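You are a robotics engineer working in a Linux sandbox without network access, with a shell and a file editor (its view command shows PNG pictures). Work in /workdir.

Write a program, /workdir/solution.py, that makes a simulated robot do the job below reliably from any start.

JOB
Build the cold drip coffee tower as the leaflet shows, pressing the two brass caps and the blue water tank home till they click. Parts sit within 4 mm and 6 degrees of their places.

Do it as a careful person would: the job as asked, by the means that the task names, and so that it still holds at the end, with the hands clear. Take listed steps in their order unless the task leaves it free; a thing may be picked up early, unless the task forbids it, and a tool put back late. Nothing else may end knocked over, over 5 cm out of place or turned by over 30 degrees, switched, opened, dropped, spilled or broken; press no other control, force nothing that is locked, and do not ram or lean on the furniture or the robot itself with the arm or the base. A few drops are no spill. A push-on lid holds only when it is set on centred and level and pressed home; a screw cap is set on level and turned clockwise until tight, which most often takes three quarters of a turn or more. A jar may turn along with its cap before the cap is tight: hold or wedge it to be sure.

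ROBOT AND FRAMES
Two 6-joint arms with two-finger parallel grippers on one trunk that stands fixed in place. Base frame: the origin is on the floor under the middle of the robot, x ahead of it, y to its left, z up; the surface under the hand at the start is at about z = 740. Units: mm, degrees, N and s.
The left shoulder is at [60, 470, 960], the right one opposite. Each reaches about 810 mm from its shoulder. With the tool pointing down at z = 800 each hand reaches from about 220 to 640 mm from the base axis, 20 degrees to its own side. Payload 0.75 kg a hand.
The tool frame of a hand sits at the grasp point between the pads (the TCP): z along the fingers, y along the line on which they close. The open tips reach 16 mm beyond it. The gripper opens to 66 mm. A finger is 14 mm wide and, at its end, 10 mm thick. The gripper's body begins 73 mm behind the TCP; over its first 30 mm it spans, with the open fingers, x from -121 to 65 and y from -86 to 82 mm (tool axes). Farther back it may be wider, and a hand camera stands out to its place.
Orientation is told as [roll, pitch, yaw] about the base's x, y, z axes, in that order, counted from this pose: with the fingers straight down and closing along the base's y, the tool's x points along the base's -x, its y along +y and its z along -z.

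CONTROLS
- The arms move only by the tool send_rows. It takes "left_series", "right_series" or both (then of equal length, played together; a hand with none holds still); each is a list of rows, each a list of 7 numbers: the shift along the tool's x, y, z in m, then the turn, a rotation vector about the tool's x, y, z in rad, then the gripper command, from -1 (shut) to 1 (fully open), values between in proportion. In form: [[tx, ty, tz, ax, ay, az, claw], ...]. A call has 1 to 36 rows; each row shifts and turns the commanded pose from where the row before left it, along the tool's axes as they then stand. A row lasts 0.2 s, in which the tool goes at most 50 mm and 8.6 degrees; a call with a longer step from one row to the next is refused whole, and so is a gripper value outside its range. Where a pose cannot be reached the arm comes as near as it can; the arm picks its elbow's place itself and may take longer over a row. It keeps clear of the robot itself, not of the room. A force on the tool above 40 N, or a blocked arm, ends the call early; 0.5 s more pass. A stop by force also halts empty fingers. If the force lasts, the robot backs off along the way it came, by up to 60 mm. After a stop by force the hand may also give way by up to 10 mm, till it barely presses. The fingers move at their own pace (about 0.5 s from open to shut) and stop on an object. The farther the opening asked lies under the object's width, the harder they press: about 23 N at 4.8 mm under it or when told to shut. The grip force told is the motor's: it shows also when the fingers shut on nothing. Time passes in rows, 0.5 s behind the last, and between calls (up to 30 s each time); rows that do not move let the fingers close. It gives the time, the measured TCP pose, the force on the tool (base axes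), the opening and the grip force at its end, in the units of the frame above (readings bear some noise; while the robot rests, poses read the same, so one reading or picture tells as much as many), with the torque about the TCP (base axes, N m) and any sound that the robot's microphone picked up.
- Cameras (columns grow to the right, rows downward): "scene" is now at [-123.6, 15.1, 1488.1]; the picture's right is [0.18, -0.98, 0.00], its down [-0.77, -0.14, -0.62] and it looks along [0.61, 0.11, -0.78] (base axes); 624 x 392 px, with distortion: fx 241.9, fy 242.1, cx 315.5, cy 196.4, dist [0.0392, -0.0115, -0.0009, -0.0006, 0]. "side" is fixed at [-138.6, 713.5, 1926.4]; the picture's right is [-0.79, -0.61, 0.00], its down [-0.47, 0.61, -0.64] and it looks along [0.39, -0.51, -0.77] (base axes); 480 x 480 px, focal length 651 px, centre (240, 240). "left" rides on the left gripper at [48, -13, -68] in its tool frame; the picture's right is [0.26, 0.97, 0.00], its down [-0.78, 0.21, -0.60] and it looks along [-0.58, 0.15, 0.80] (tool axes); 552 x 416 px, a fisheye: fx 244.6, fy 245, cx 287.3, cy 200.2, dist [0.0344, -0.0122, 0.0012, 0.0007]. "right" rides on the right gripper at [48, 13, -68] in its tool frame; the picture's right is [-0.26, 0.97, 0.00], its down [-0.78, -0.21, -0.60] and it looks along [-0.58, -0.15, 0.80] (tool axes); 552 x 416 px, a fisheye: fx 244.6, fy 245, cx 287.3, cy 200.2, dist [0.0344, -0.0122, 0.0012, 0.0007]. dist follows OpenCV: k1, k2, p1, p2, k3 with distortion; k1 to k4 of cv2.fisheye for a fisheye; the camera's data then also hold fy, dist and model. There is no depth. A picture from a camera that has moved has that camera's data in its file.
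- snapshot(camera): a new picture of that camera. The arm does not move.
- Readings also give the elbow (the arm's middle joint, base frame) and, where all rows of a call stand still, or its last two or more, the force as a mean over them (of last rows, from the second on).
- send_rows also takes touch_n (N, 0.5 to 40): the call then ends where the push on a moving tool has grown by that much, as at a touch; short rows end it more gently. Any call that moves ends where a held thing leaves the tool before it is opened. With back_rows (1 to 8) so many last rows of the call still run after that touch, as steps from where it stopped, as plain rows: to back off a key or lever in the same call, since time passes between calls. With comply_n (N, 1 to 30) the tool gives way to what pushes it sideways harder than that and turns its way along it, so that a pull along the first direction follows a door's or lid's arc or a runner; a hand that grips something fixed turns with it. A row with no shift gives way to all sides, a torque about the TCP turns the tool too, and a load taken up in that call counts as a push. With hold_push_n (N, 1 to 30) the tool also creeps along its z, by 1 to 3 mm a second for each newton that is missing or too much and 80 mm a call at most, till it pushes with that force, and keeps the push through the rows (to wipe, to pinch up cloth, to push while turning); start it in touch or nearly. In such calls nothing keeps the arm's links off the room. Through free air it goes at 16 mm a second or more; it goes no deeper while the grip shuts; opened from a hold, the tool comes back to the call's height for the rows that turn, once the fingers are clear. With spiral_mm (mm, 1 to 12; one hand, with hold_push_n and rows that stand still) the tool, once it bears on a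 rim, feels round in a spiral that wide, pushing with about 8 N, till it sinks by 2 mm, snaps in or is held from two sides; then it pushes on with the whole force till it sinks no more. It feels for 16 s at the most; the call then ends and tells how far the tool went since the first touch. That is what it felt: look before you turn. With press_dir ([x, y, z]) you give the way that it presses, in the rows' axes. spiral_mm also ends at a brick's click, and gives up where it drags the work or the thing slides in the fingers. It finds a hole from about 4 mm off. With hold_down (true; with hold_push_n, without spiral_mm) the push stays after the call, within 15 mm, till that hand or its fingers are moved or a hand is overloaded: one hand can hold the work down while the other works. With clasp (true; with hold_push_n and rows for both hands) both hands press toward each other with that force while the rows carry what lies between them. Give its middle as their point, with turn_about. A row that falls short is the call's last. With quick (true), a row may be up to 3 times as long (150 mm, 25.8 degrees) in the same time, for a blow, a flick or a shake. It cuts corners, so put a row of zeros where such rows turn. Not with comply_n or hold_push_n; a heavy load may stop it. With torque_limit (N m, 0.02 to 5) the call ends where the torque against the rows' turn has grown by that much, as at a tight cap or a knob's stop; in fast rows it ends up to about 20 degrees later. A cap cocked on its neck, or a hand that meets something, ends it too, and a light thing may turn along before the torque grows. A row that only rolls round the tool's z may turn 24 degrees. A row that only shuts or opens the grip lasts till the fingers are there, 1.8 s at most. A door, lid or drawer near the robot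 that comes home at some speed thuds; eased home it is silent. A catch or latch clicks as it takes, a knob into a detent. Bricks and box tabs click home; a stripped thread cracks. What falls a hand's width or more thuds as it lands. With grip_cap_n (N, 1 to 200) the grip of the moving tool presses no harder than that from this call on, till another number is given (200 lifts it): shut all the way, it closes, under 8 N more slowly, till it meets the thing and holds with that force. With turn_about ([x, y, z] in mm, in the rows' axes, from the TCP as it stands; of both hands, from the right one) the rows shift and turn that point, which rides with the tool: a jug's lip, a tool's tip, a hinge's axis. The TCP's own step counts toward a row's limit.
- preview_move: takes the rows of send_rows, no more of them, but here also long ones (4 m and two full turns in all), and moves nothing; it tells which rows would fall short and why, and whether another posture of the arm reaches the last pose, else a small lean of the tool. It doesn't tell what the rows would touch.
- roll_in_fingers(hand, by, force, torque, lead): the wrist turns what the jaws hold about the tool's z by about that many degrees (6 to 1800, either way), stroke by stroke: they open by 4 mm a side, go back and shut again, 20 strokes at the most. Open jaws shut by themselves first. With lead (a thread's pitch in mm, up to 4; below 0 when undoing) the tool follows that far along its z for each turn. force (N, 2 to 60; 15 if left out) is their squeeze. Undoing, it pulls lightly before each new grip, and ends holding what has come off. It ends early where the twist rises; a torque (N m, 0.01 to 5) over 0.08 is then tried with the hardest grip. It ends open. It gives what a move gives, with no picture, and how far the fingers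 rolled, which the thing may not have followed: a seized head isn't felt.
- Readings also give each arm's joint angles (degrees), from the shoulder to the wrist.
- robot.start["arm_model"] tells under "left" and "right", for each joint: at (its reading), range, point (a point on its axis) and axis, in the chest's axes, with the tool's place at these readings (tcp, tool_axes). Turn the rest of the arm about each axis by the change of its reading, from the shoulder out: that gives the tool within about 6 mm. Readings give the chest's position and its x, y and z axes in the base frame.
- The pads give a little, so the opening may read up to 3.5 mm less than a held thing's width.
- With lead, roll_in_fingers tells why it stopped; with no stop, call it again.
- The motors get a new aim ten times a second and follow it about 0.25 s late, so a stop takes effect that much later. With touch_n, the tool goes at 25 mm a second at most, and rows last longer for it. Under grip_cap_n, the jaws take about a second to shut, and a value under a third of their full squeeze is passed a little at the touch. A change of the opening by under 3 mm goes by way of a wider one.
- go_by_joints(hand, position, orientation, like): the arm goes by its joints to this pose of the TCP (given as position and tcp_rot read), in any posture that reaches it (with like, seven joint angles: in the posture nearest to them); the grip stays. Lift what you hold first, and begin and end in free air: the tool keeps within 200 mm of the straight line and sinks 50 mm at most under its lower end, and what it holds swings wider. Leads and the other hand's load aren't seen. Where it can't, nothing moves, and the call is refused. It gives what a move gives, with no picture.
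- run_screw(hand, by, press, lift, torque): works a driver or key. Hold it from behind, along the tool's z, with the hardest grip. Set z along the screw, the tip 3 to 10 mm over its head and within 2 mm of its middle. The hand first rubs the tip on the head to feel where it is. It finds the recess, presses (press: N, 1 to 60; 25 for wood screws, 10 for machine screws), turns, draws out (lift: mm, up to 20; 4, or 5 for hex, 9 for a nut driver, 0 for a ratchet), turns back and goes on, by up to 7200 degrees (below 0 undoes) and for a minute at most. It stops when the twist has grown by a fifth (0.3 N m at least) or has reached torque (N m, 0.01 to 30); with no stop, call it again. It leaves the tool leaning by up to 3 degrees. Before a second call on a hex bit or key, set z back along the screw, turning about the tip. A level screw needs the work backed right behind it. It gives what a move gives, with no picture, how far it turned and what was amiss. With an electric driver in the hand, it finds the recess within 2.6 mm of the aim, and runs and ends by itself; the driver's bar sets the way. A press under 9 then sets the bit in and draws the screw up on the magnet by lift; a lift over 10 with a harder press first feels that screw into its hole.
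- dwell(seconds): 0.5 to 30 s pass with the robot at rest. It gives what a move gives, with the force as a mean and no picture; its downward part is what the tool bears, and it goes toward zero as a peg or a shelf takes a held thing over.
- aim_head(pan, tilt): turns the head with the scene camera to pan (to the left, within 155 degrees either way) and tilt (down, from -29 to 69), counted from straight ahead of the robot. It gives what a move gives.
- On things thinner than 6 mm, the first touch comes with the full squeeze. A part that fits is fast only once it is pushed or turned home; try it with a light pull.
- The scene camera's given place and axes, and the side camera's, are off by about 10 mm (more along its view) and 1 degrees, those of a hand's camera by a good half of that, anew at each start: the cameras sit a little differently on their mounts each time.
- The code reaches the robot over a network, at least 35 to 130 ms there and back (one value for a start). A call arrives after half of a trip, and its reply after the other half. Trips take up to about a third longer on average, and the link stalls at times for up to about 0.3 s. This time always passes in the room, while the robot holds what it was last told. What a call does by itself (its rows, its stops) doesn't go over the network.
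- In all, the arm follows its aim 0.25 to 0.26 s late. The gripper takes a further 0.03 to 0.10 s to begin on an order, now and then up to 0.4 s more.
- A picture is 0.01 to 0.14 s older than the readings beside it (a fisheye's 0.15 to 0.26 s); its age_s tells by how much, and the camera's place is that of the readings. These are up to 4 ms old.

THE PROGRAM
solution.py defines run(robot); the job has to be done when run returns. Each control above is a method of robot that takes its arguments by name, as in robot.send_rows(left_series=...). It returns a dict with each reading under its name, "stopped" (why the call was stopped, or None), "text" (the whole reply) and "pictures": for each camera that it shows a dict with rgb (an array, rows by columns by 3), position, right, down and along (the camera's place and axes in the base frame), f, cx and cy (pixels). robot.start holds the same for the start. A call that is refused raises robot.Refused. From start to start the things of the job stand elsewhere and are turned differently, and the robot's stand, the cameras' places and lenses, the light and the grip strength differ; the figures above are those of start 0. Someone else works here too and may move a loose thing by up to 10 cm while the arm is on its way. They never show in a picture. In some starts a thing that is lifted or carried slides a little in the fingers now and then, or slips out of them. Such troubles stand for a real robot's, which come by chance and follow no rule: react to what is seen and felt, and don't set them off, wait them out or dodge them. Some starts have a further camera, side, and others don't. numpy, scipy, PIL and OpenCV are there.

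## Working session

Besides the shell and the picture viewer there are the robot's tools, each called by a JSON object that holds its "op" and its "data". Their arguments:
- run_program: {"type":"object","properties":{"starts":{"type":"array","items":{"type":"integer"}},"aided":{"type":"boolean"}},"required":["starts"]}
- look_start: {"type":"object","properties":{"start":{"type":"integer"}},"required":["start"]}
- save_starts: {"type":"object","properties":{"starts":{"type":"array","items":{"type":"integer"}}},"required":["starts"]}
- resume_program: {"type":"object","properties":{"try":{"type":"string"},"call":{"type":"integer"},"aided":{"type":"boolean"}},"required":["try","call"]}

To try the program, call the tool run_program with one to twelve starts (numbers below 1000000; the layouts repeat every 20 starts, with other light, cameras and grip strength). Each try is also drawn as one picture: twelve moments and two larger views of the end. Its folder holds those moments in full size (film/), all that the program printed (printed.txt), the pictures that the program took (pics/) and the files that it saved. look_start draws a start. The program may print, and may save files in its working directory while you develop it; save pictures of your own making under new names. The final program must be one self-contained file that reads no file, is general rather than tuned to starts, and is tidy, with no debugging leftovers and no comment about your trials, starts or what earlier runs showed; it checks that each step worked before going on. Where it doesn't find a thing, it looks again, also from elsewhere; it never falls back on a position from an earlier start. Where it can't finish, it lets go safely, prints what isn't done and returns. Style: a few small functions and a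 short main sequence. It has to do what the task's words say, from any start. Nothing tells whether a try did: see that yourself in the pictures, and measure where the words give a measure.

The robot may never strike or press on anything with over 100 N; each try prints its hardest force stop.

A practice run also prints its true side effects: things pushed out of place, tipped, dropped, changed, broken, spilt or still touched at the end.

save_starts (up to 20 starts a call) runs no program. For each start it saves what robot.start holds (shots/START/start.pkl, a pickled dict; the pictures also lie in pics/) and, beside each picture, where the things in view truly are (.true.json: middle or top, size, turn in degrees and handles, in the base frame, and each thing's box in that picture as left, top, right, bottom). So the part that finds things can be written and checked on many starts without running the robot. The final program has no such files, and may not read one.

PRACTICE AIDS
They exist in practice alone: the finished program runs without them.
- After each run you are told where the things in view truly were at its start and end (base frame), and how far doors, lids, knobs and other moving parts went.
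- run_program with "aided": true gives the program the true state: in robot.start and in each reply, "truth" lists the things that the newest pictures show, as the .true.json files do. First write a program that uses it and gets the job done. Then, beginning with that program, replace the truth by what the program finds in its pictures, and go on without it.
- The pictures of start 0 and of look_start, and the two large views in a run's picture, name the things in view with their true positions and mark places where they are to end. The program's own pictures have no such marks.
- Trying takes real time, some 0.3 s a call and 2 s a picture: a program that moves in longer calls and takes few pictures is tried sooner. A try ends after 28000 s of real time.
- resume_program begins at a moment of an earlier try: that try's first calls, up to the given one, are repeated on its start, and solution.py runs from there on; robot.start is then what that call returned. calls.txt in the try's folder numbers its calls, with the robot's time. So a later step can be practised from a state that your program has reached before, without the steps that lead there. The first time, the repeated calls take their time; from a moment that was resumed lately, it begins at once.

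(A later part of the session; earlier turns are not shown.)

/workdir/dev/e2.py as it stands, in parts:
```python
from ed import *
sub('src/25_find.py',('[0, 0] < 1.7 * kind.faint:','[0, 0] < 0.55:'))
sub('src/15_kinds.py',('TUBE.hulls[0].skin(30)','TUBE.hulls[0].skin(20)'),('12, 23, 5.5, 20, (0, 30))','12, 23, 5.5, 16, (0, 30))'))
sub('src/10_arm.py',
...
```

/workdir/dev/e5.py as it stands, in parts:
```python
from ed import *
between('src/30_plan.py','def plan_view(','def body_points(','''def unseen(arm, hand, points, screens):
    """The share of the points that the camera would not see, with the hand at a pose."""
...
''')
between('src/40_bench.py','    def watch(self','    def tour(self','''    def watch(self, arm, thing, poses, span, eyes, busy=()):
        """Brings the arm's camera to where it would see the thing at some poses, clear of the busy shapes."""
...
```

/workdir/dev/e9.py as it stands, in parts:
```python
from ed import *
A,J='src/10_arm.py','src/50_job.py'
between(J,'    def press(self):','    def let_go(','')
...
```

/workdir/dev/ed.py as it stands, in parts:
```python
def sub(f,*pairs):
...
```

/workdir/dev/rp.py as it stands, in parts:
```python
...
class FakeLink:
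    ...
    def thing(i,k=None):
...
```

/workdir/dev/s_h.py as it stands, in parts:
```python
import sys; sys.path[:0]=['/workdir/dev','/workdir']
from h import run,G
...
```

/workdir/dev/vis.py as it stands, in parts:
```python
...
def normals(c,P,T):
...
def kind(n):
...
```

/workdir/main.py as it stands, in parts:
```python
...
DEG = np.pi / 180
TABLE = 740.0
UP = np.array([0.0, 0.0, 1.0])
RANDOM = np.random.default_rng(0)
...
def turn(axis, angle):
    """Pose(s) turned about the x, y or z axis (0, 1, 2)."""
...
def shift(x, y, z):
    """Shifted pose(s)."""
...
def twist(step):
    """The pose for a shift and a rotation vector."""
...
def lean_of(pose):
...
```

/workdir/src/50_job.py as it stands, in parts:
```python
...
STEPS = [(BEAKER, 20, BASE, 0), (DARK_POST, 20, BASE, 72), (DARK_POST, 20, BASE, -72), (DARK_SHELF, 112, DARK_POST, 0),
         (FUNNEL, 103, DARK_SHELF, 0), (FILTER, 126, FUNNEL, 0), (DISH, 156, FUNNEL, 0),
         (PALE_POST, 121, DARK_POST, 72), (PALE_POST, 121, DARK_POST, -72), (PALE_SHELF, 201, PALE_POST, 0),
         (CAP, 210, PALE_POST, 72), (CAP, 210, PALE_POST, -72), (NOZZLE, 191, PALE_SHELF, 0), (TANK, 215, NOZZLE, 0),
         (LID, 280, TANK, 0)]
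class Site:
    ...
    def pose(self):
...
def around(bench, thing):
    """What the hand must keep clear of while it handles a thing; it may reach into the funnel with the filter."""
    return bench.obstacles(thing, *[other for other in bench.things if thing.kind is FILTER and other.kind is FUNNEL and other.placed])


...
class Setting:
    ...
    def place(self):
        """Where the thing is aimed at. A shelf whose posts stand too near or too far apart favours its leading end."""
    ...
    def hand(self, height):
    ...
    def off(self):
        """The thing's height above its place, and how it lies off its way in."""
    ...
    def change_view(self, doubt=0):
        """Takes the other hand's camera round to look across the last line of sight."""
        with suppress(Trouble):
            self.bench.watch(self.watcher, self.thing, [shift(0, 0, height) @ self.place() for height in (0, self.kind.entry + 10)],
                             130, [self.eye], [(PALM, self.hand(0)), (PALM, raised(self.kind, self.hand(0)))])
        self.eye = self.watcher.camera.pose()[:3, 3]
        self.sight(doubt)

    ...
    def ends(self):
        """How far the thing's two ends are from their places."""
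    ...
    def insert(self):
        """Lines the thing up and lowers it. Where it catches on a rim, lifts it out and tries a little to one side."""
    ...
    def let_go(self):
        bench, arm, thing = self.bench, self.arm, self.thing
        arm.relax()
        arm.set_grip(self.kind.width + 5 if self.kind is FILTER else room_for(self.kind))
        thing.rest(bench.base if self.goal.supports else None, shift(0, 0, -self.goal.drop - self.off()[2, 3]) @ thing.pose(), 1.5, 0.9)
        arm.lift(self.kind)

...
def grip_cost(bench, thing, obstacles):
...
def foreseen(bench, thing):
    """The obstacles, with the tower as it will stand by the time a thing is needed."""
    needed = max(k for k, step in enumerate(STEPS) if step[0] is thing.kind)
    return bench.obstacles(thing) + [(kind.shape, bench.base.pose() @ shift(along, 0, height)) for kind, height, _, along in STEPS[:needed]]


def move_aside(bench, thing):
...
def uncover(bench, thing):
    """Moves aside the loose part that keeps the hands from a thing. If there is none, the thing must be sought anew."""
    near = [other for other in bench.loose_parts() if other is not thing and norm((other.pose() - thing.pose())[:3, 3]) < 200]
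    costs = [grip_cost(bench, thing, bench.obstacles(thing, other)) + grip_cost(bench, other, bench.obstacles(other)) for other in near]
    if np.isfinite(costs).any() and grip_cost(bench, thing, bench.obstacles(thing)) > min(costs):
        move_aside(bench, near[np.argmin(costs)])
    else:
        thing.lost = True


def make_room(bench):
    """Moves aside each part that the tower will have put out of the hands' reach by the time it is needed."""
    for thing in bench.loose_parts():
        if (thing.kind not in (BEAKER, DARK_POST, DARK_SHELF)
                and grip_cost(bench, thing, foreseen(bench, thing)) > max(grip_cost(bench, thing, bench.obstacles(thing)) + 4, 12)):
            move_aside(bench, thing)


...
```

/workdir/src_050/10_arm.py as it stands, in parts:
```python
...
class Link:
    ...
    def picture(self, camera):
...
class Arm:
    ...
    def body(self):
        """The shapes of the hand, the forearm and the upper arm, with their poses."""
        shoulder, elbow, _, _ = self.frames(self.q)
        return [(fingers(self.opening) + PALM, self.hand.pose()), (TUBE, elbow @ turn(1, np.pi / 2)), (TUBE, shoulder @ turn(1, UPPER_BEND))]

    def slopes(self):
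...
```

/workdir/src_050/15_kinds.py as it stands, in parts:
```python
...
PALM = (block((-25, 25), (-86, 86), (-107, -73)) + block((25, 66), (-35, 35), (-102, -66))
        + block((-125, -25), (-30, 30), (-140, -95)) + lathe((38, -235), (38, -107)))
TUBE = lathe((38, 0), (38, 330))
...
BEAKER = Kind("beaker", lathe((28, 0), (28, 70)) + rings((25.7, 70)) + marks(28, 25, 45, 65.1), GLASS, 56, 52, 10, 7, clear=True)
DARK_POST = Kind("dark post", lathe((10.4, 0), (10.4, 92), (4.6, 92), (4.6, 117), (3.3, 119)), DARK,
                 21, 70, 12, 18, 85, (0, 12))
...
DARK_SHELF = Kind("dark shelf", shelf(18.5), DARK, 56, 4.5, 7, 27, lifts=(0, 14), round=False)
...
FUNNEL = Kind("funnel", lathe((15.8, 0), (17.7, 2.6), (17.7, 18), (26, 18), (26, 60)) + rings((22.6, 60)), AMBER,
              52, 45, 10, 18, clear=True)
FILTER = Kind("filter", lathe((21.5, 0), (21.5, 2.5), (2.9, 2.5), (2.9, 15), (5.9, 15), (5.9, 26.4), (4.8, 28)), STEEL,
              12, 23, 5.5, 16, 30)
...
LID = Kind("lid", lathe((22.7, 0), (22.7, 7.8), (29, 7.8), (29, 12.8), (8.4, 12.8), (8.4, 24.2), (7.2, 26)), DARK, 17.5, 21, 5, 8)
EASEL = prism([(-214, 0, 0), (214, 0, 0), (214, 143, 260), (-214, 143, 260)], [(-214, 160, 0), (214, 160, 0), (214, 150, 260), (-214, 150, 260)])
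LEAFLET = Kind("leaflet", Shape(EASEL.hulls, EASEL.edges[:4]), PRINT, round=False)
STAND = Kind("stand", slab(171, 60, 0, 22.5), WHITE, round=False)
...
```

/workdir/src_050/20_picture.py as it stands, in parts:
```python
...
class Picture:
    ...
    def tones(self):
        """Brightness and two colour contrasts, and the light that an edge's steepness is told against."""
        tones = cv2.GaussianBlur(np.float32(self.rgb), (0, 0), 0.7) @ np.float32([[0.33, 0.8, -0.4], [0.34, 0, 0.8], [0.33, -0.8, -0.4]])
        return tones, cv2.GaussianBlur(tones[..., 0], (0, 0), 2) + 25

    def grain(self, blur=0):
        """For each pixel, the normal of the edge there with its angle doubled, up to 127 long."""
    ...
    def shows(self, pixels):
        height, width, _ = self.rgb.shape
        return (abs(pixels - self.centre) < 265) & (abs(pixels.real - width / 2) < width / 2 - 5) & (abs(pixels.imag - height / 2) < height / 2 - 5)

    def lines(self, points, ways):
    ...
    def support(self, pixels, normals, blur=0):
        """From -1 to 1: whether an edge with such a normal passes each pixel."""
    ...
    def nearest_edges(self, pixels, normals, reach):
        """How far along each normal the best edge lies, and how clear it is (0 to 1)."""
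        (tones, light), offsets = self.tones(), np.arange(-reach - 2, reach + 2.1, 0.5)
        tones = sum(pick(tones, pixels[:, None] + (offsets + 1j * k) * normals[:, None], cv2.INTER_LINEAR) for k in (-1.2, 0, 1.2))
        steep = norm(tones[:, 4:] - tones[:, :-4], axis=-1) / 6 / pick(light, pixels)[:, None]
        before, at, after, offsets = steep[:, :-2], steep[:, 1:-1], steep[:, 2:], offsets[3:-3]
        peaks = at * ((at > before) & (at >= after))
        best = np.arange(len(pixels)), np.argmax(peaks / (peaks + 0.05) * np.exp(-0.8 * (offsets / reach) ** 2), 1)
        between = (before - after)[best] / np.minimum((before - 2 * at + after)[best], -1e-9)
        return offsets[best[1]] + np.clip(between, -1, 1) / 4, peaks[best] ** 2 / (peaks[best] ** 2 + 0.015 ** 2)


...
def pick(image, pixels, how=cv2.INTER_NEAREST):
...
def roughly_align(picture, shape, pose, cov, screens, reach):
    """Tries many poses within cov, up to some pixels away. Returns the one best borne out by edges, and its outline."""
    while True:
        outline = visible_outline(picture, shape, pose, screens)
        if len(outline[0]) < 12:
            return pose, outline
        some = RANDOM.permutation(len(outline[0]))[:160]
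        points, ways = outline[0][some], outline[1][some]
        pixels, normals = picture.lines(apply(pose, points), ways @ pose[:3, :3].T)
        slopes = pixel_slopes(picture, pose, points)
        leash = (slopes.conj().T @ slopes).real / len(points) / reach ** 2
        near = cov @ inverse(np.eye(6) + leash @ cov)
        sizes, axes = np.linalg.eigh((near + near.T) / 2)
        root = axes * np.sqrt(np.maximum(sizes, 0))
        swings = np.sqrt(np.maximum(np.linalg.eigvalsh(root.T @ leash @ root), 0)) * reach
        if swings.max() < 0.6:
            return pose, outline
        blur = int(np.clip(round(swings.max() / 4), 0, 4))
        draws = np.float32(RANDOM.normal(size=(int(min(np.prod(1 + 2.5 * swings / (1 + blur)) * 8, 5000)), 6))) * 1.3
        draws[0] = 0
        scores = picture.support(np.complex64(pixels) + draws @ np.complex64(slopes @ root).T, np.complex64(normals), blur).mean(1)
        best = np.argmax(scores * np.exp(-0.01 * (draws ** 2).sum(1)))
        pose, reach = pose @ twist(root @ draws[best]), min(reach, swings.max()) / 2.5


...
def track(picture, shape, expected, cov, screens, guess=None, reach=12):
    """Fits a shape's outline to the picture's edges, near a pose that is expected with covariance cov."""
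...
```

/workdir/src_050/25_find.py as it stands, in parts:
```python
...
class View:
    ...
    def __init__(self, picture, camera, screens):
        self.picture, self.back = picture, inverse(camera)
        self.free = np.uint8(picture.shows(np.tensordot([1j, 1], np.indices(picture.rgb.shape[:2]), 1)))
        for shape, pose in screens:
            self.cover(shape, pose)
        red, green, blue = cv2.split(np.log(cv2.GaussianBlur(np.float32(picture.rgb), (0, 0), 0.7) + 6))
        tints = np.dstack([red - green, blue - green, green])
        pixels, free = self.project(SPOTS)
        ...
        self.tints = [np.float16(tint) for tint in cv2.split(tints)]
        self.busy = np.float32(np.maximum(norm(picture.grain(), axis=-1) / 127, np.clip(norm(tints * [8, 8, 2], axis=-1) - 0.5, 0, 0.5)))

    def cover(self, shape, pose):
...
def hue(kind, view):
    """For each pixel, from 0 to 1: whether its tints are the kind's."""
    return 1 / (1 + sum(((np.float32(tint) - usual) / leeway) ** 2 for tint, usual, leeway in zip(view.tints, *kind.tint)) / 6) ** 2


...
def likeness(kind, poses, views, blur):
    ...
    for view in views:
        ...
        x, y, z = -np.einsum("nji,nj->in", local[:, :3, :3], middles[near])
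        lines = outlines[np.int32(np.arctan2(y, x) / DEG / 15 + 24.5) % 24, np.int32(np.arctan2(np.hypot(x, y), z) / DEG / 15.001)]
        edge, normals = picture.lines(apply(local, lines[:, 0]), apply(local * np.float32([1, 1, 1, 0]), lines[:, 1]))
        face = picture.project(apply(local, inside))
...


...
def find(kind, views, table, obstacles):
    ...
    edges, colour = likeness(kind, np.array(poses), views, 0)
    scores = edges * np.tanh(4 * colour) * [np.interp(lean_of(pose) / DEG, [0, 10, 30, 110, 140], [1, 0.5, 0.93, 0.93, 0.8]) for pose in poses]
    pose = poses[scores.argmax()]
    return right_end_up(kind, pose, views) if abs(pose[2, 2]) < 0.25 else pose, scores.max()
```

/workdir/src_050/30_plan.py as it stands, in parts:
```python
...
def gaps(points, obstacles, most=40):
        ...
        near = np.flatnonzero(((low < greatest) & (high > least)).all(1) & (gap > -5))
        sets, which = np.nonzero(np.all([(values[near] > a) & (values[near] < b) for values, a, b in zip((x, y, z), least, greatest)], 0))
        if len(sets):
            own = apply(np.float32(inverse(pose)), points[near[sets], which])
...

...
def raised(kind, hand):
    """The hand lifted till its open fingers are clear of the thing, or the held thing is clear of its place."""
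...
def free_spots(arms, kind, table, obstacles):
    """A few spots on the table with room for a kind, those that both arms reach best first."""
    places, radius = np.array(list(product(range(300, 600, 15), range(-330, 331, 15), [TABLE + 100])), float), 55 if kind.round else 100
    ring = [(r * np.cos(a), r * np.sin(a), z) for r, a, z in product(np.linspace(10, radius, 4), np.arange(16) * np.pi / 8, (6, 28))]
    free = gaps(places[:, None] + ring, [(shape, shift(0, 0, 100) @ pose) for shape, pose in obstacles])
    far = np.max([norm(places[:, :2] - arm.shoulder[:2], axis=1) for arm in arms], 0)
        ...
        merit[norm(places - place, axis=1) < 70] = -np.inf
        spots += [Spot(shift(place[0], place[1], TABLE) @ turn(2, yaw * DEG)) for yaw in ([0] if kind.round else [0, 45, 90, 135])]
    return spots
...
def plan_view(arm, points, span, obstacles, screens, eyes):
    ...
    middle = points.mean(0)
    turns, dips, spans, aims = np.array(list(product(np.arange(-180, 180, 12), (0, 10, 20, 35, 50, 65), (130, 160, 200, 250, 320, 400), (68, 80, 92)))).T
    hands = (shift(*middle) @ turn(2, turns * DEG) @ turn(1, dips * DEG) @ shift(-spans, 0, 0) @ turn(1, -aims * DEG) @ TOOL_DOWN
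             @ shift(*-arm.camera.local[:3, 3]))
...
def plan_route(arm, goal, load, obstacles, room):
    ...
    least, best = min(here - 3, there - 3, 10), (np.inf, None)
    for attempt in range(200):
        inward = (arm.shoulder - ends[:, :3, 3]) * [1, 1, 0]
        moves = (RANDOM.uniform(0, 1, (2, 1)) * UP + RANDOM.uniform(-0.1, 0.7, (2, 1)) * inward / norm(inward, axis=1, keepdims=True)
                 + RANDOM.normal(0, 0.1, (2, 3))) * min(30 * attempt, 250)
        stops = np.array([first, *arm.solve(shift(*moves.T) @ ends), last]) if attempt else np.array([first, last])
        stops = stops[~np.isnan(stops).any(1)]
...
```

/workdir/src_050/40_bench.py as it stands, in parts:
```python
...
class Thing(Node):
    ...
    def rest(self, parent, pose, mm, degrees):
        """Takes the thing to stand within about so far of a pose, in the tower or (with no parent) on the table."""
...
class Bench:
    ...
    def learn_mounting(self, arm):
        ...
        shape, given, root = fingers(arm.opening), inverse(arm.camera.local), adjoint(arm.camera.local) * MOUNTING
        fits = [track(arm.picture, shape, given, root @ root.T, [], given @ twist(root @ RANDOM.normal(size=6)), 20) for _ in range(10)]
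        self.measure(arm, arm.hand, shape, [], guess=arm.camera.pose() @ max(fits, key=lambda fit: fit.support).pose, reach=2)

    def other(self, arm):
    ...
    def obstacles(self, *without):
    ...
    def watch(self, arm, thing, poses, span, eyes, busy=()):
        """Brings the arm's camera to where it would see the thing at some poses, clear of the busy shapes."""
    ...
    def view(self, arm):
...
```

```bash
cd /workdir/dev; export OPENBLAS_NUM_THREADS=1; cat > /tmp/e8.py <<'EOF'
import sys; sys.path.insert(0,'/workdir/dev')
from ed import *
sub('src/10_arm.py',("self.hand.pose()), (TUBE, elbow @ turn(1, np.pi / 2)), (TUBE, shoulder","self.hand.pose()),\n                (TUBE, elbow @ turn(1, np.pi / 2)), (TUBE, shoulder"))
sub('src/15_kinds.py',("(-214, 143, 260)], [(-214, 160, 0)","(-214, 143, 260)],\n              [(-214, 160, 0)"))
sub('src/20_picture.py',
("        tones = cv2.GaussianBlur(np.float32(self.rgb), (0, 0), 0.7) @ np.float32([[0.33, 0.8, -0.4], [0.34, 0, 0.8], [0.33, -0.8, -0.4]])\n",
 "        mix = np.float32([[0.33, 0.8, -0.4], [0.34, 0, 0.8], [0.33, -0.8, -0.4]])\n        tones = cv2.GaussianBlur(np.float32(self.rgb), (0, 0), 0.7) @ mix\n"),
("        return (abs(pixels - self.centre) < 265) & (abs(pixels.real - width / 2) < width / 2 - 5) & (abs(pixels.imag - height / 2) < height / 2 - 5)\n",
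 "        framed = (abs(pixels.real - width / 2) < width / 2 - 5) & (abs(pixels.imag - height / 2) < height / 2 - 5)\n        return framed & (abs(pixels - self.centre) < 265)\n"),
("        tones = sum(pick(tones, pixels[:, None] + (offsets + 1j * k) * normals[:, None], cv2.INTER_LINEAR) for k in (-1.2, 0, 1.2))\n",
 "        tracks = [pixels[:, None] + (offsets + 1j * k) * normals[:, None] for k in (-1.2, 0, 1.2)]\n        tones = sum(pick(tones, line, cv2.INTER_LINEAR) for line in tracks)\n"),
("        scores = picture.support(np.complex64(pixels) + draws @ np.complex64(slopes @ root).T, np.complex64(normals), blur).mean(1)\n",
 "        moved = np.complex64(pixels) + draws @ np.complex64(slopes @ root).T\n        scores = picture.support(moved, np.complex64(normals), blur).mean(1)\n"))
sub('src/25_find.py',
("        self.busy = np.float32(np.maximum(norm(picture.grain(), axis=-1) / 127, np.clip(norm(tints * [8, 8, 2], axis=-1) - 0.5, 0, 0.5)))\n",
 "        tinted = np.clip(norm(tints * [8, 8, 2], axis=-1) - 0.5, 0, 0.5)\n        self.busy = np.float32(np.maximum(norm(picture.grain(), axis=-1) / 127, tinted))\n"),
("    return 1 / (1 + sum(((np.float32(tint) - usual) / leeway) ** 2 for tint, usual, leeway in zip(view.tints, *kind.tint)) / 6) ** 2\n",
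 "    unlike = sum(((np.float32(tint) - usual) / leeway) ** 2 for tint, usual, leeway in zip(view.tints, *kind.tint))\n    return 1 / (1 + unlike / 6) ** 2\n"),
("        lines = outlines[np.int32(np.arctan2(y, x) / DEG / 15 + 24.5) % 24, np.int32(np.arctan2(np.hypot(x, y), z) / DEG / 15.001)]\n",
 "        bearing, dip = np.arctan2(y, x) / DEG, np.arctan2(np.hypot(x, y), z) / DEG\n        lines = outlines[np.int32(bearing / 15 + 24.5) % 24, np.int32(dip / 15.001)]\n"),
("    scores = edges * np.tanh(4 * colour) * [np.interp(lean_of(pose) / DEG, [0, 10, 30, 110, 140], [1, 0.5, 0.93, 0.93, 0.8]) for pose in poses]\n",
 "    odds = np.interp([lean_of(pose) / DEG for pose in poses], [0, 10, 30, 110, 140], [1, 0.5, 0.93, 0.93, 0.8])\n    scores = edges * np.tanh(4 * colour) * odds\n"))
sub('src/30_plan.py',
("        sets, which = np.nonzero(np.all([(values[near] > a) & (values[near] < b) for values, a, b in zip((x, y, z), least, greatest)], 0))\n",
 "        boxed = [(values[near] > a) & (values[near] < b) for values, a, b in zip((x, y, z), least, greatest)]\n        sets, which = np.nonzero(np.all(boxed, 0))\n"),
("""    places, radius = np.array(list(product(range(300, 600, 15), range(-330, 331, 15), [TABLE + 100])), float), 55 if kind.round else 100
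    ring = [(r * np.cos(a), r * np.sin(a), z) for r, a, z in product(np.linspace(10, radius, 4), np.arange(16) * np.pi / 8, (6, 28))]
""","""    places = np.array(list(product(range(300, 600, 15), range(-330, 331, 15), [TABLE + 100])), float)
    radius, yaws = (55, [0]) if kind.round else (100, [0, 45, 90, 135])
    ring = [(r * np.cos(a), r * np.sin(a), z)
            for r, a, z in product(np.linspace(10, radius, 4), np.arange(16) * np.pi / 8, (6, 28))]
"""),("for yaw in ([0] if kind.round else [0, 45, 90, 135])]","for yaw in yaws]"),
("    turns, dips, spans, aims = np.array(list(product(np.arange(-180, 180, 12), (0, 10, 20, 35, 50, 65), (130, 160, 200, 250, 320, 400), (68, 80, 92)))).T\n",
 "    choices = np.arange(-180, 180, 12), (0, 10, 20, 35, 50, 65), (130, 160, 200, 250, 320, 400), (68, 80, 92)\n    turns, dips, spans, aims = np.array(list(product(*choices))).T\n"),
("""        inward = (arm.shoulder - ends[:, :3, 3]) * [1, 1, 0]
        moves = (RANDOM.uniform(0, 1, (2, 1)) * UP + RANDOM.uniform(-0.1, 0.7, (2, 1)) * inward / norm(inward, axis=1, keepdims=True)
""","""        moves = (RANDOM.uniform(0, 1, (2, 1)) * UP + RANDOM.uniform(-0.1, 0.7, (2, 1)) * inward
"""),("""    for attempt in range(200):
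""","""    inward = (arm.shoulder - ends[:, :3, 3]) * [1, 1, 0]
    inward /= norm(inward, axis=1, keepdims=True)
    for attempt in range(200):
"""))
sub('src/40_bench.py',
("        fits = [track(arm.picture, shape, given, root @ root.T, [], given @ twist(root @ RANDOM.normal(size=6)), 20) for _ in range(10)]\n",
 "        guesses = [given @ twist(root @ draw) for draw in RANDOM.normal(size=(10, 6))]\n        fits = [track(arm.picture, shape, given, root @ root.T, [], guess, 20) for guess in guesses]\n"))
sub('src/50_job.py',
("    return bench.obstacles(thing, *[other for other in bench.things if thing.kind is FILTER and other.kind is FUNNEL and other.placed])\n",
 "    funnels = [other for other in bench.things if other.kind is FUNNEL and other.placed and thing.kind is FILTER]\n    return bench.obstacles(thing, *funnels)\n"),
("""        with suppress(Trouble):
            self.bench.watch(self.watcher, self.thing, [shift(0, 0, height) @ self.place() for height in (0, self.kind.entry + 10)],
                             130, [self.eye], [(PALM, self.hand(0)), (PALM, raised(self.kind, self.hand(0)))])
""","""        poses = [shift(0, 0, height) @ self.place() for height in (0, self.kind.entry + 10)]
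        busy = [(PALM, self.hand(0)), (PALM, raised(self.kind, self.hand(0)))]
        with suppress(Trouble):
            self.bench.watch(self.watcher, self.thing, poses, 130, [self.eye], busy)
"""),
("        thing.rest(bench.base if self.goal.supports else None, shift(0, 0, -self.goal.drop - self.off()[2, 3]) @ thing.pose(), 1.5, 0.9)\n",
 "        seated = shift(0, 0, -self.goal.drop - self.off()[2, 3]) @ thing.pose()\n        thing.rest(bench.base if self.goal.supports else None, seated, 1.5, 0.9)\n"),
("    return bench.obstacles(thing) + [(kind.shape, bench.base.pose() @ shift(along, 0, height)) for kind, height, _, along in STEPS[:needed]]\n",
 "    tower = [(kind.shape, bench.base.pose() @ shift(along, 0, height)) for kind, height, _, along in STEPS[:needed]]\n    return bench.obstacles(thing) + tower\n"),
("    costs = [grip_cost(bench, thing, bench.obstacles(thing, other)) + grip_cost(bench, other, bench.obstacles(other)) for other in near]\n",
 "    costs = [grip_cost(bench, thing, bench.obstacles(thing, other)) + grip_cost(bench, other, bench.obstacles(other))\n             for other in near]\n"),
("""        if (thing.kind not in (BEAKER, DARK_POST, DARK_SHELF)
                and grip_cost(bench, thing, foreseen(bench, thing)) > max(grip_cost(bench, thing, bench.obstacles(thing)) + 4, 12)):
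            move_aside(bench, thing)
""","""        if thing.kind not in (BEAKER, DARK_POST, DARK_SHELF):
            now, then = (grip_cost(bench, thing, obstacles) for obstacles in (bench.obstacles(thing), foreseen(bench, thing)))
            if then > max(now + 4, 12):
                move_aside(bench, thing)
"""))
EOF
python3 /tmp/e8.py; cd ..; python3 build.py; awk 'length>130{print FILENAME":"FNR": "$0}' src/*.py; cd dev; timeout 200 python3 p2.py 11 14; timeout 200 python3 rp.py 049_start404 58 61; cd ..; cp dev/s_h.py solution.py
```

```text
11 dish:R9 | 3
14 | 4
58 own l beaker 0.62/661 e[-0.7  0.5  1.2] lean 0.3/1 j0.1/0.0 d0.0 foot 21
59 own l beaker 0.60/655 e[-0.  -0.2  1.6] lean 0.3/1 j0.1/0.0 d0.6 foot 22
60 check l beaker 0.73/488 e[-0.6  0.1  0.8] lean 0.3/0 j0.6/0.0 d1.6 foot 20
61 check r beaker 0.28/397 e[-0.6  0.1  0.8] lean 0.3/0 j0.2/0.0 d0.0 foot 20
```

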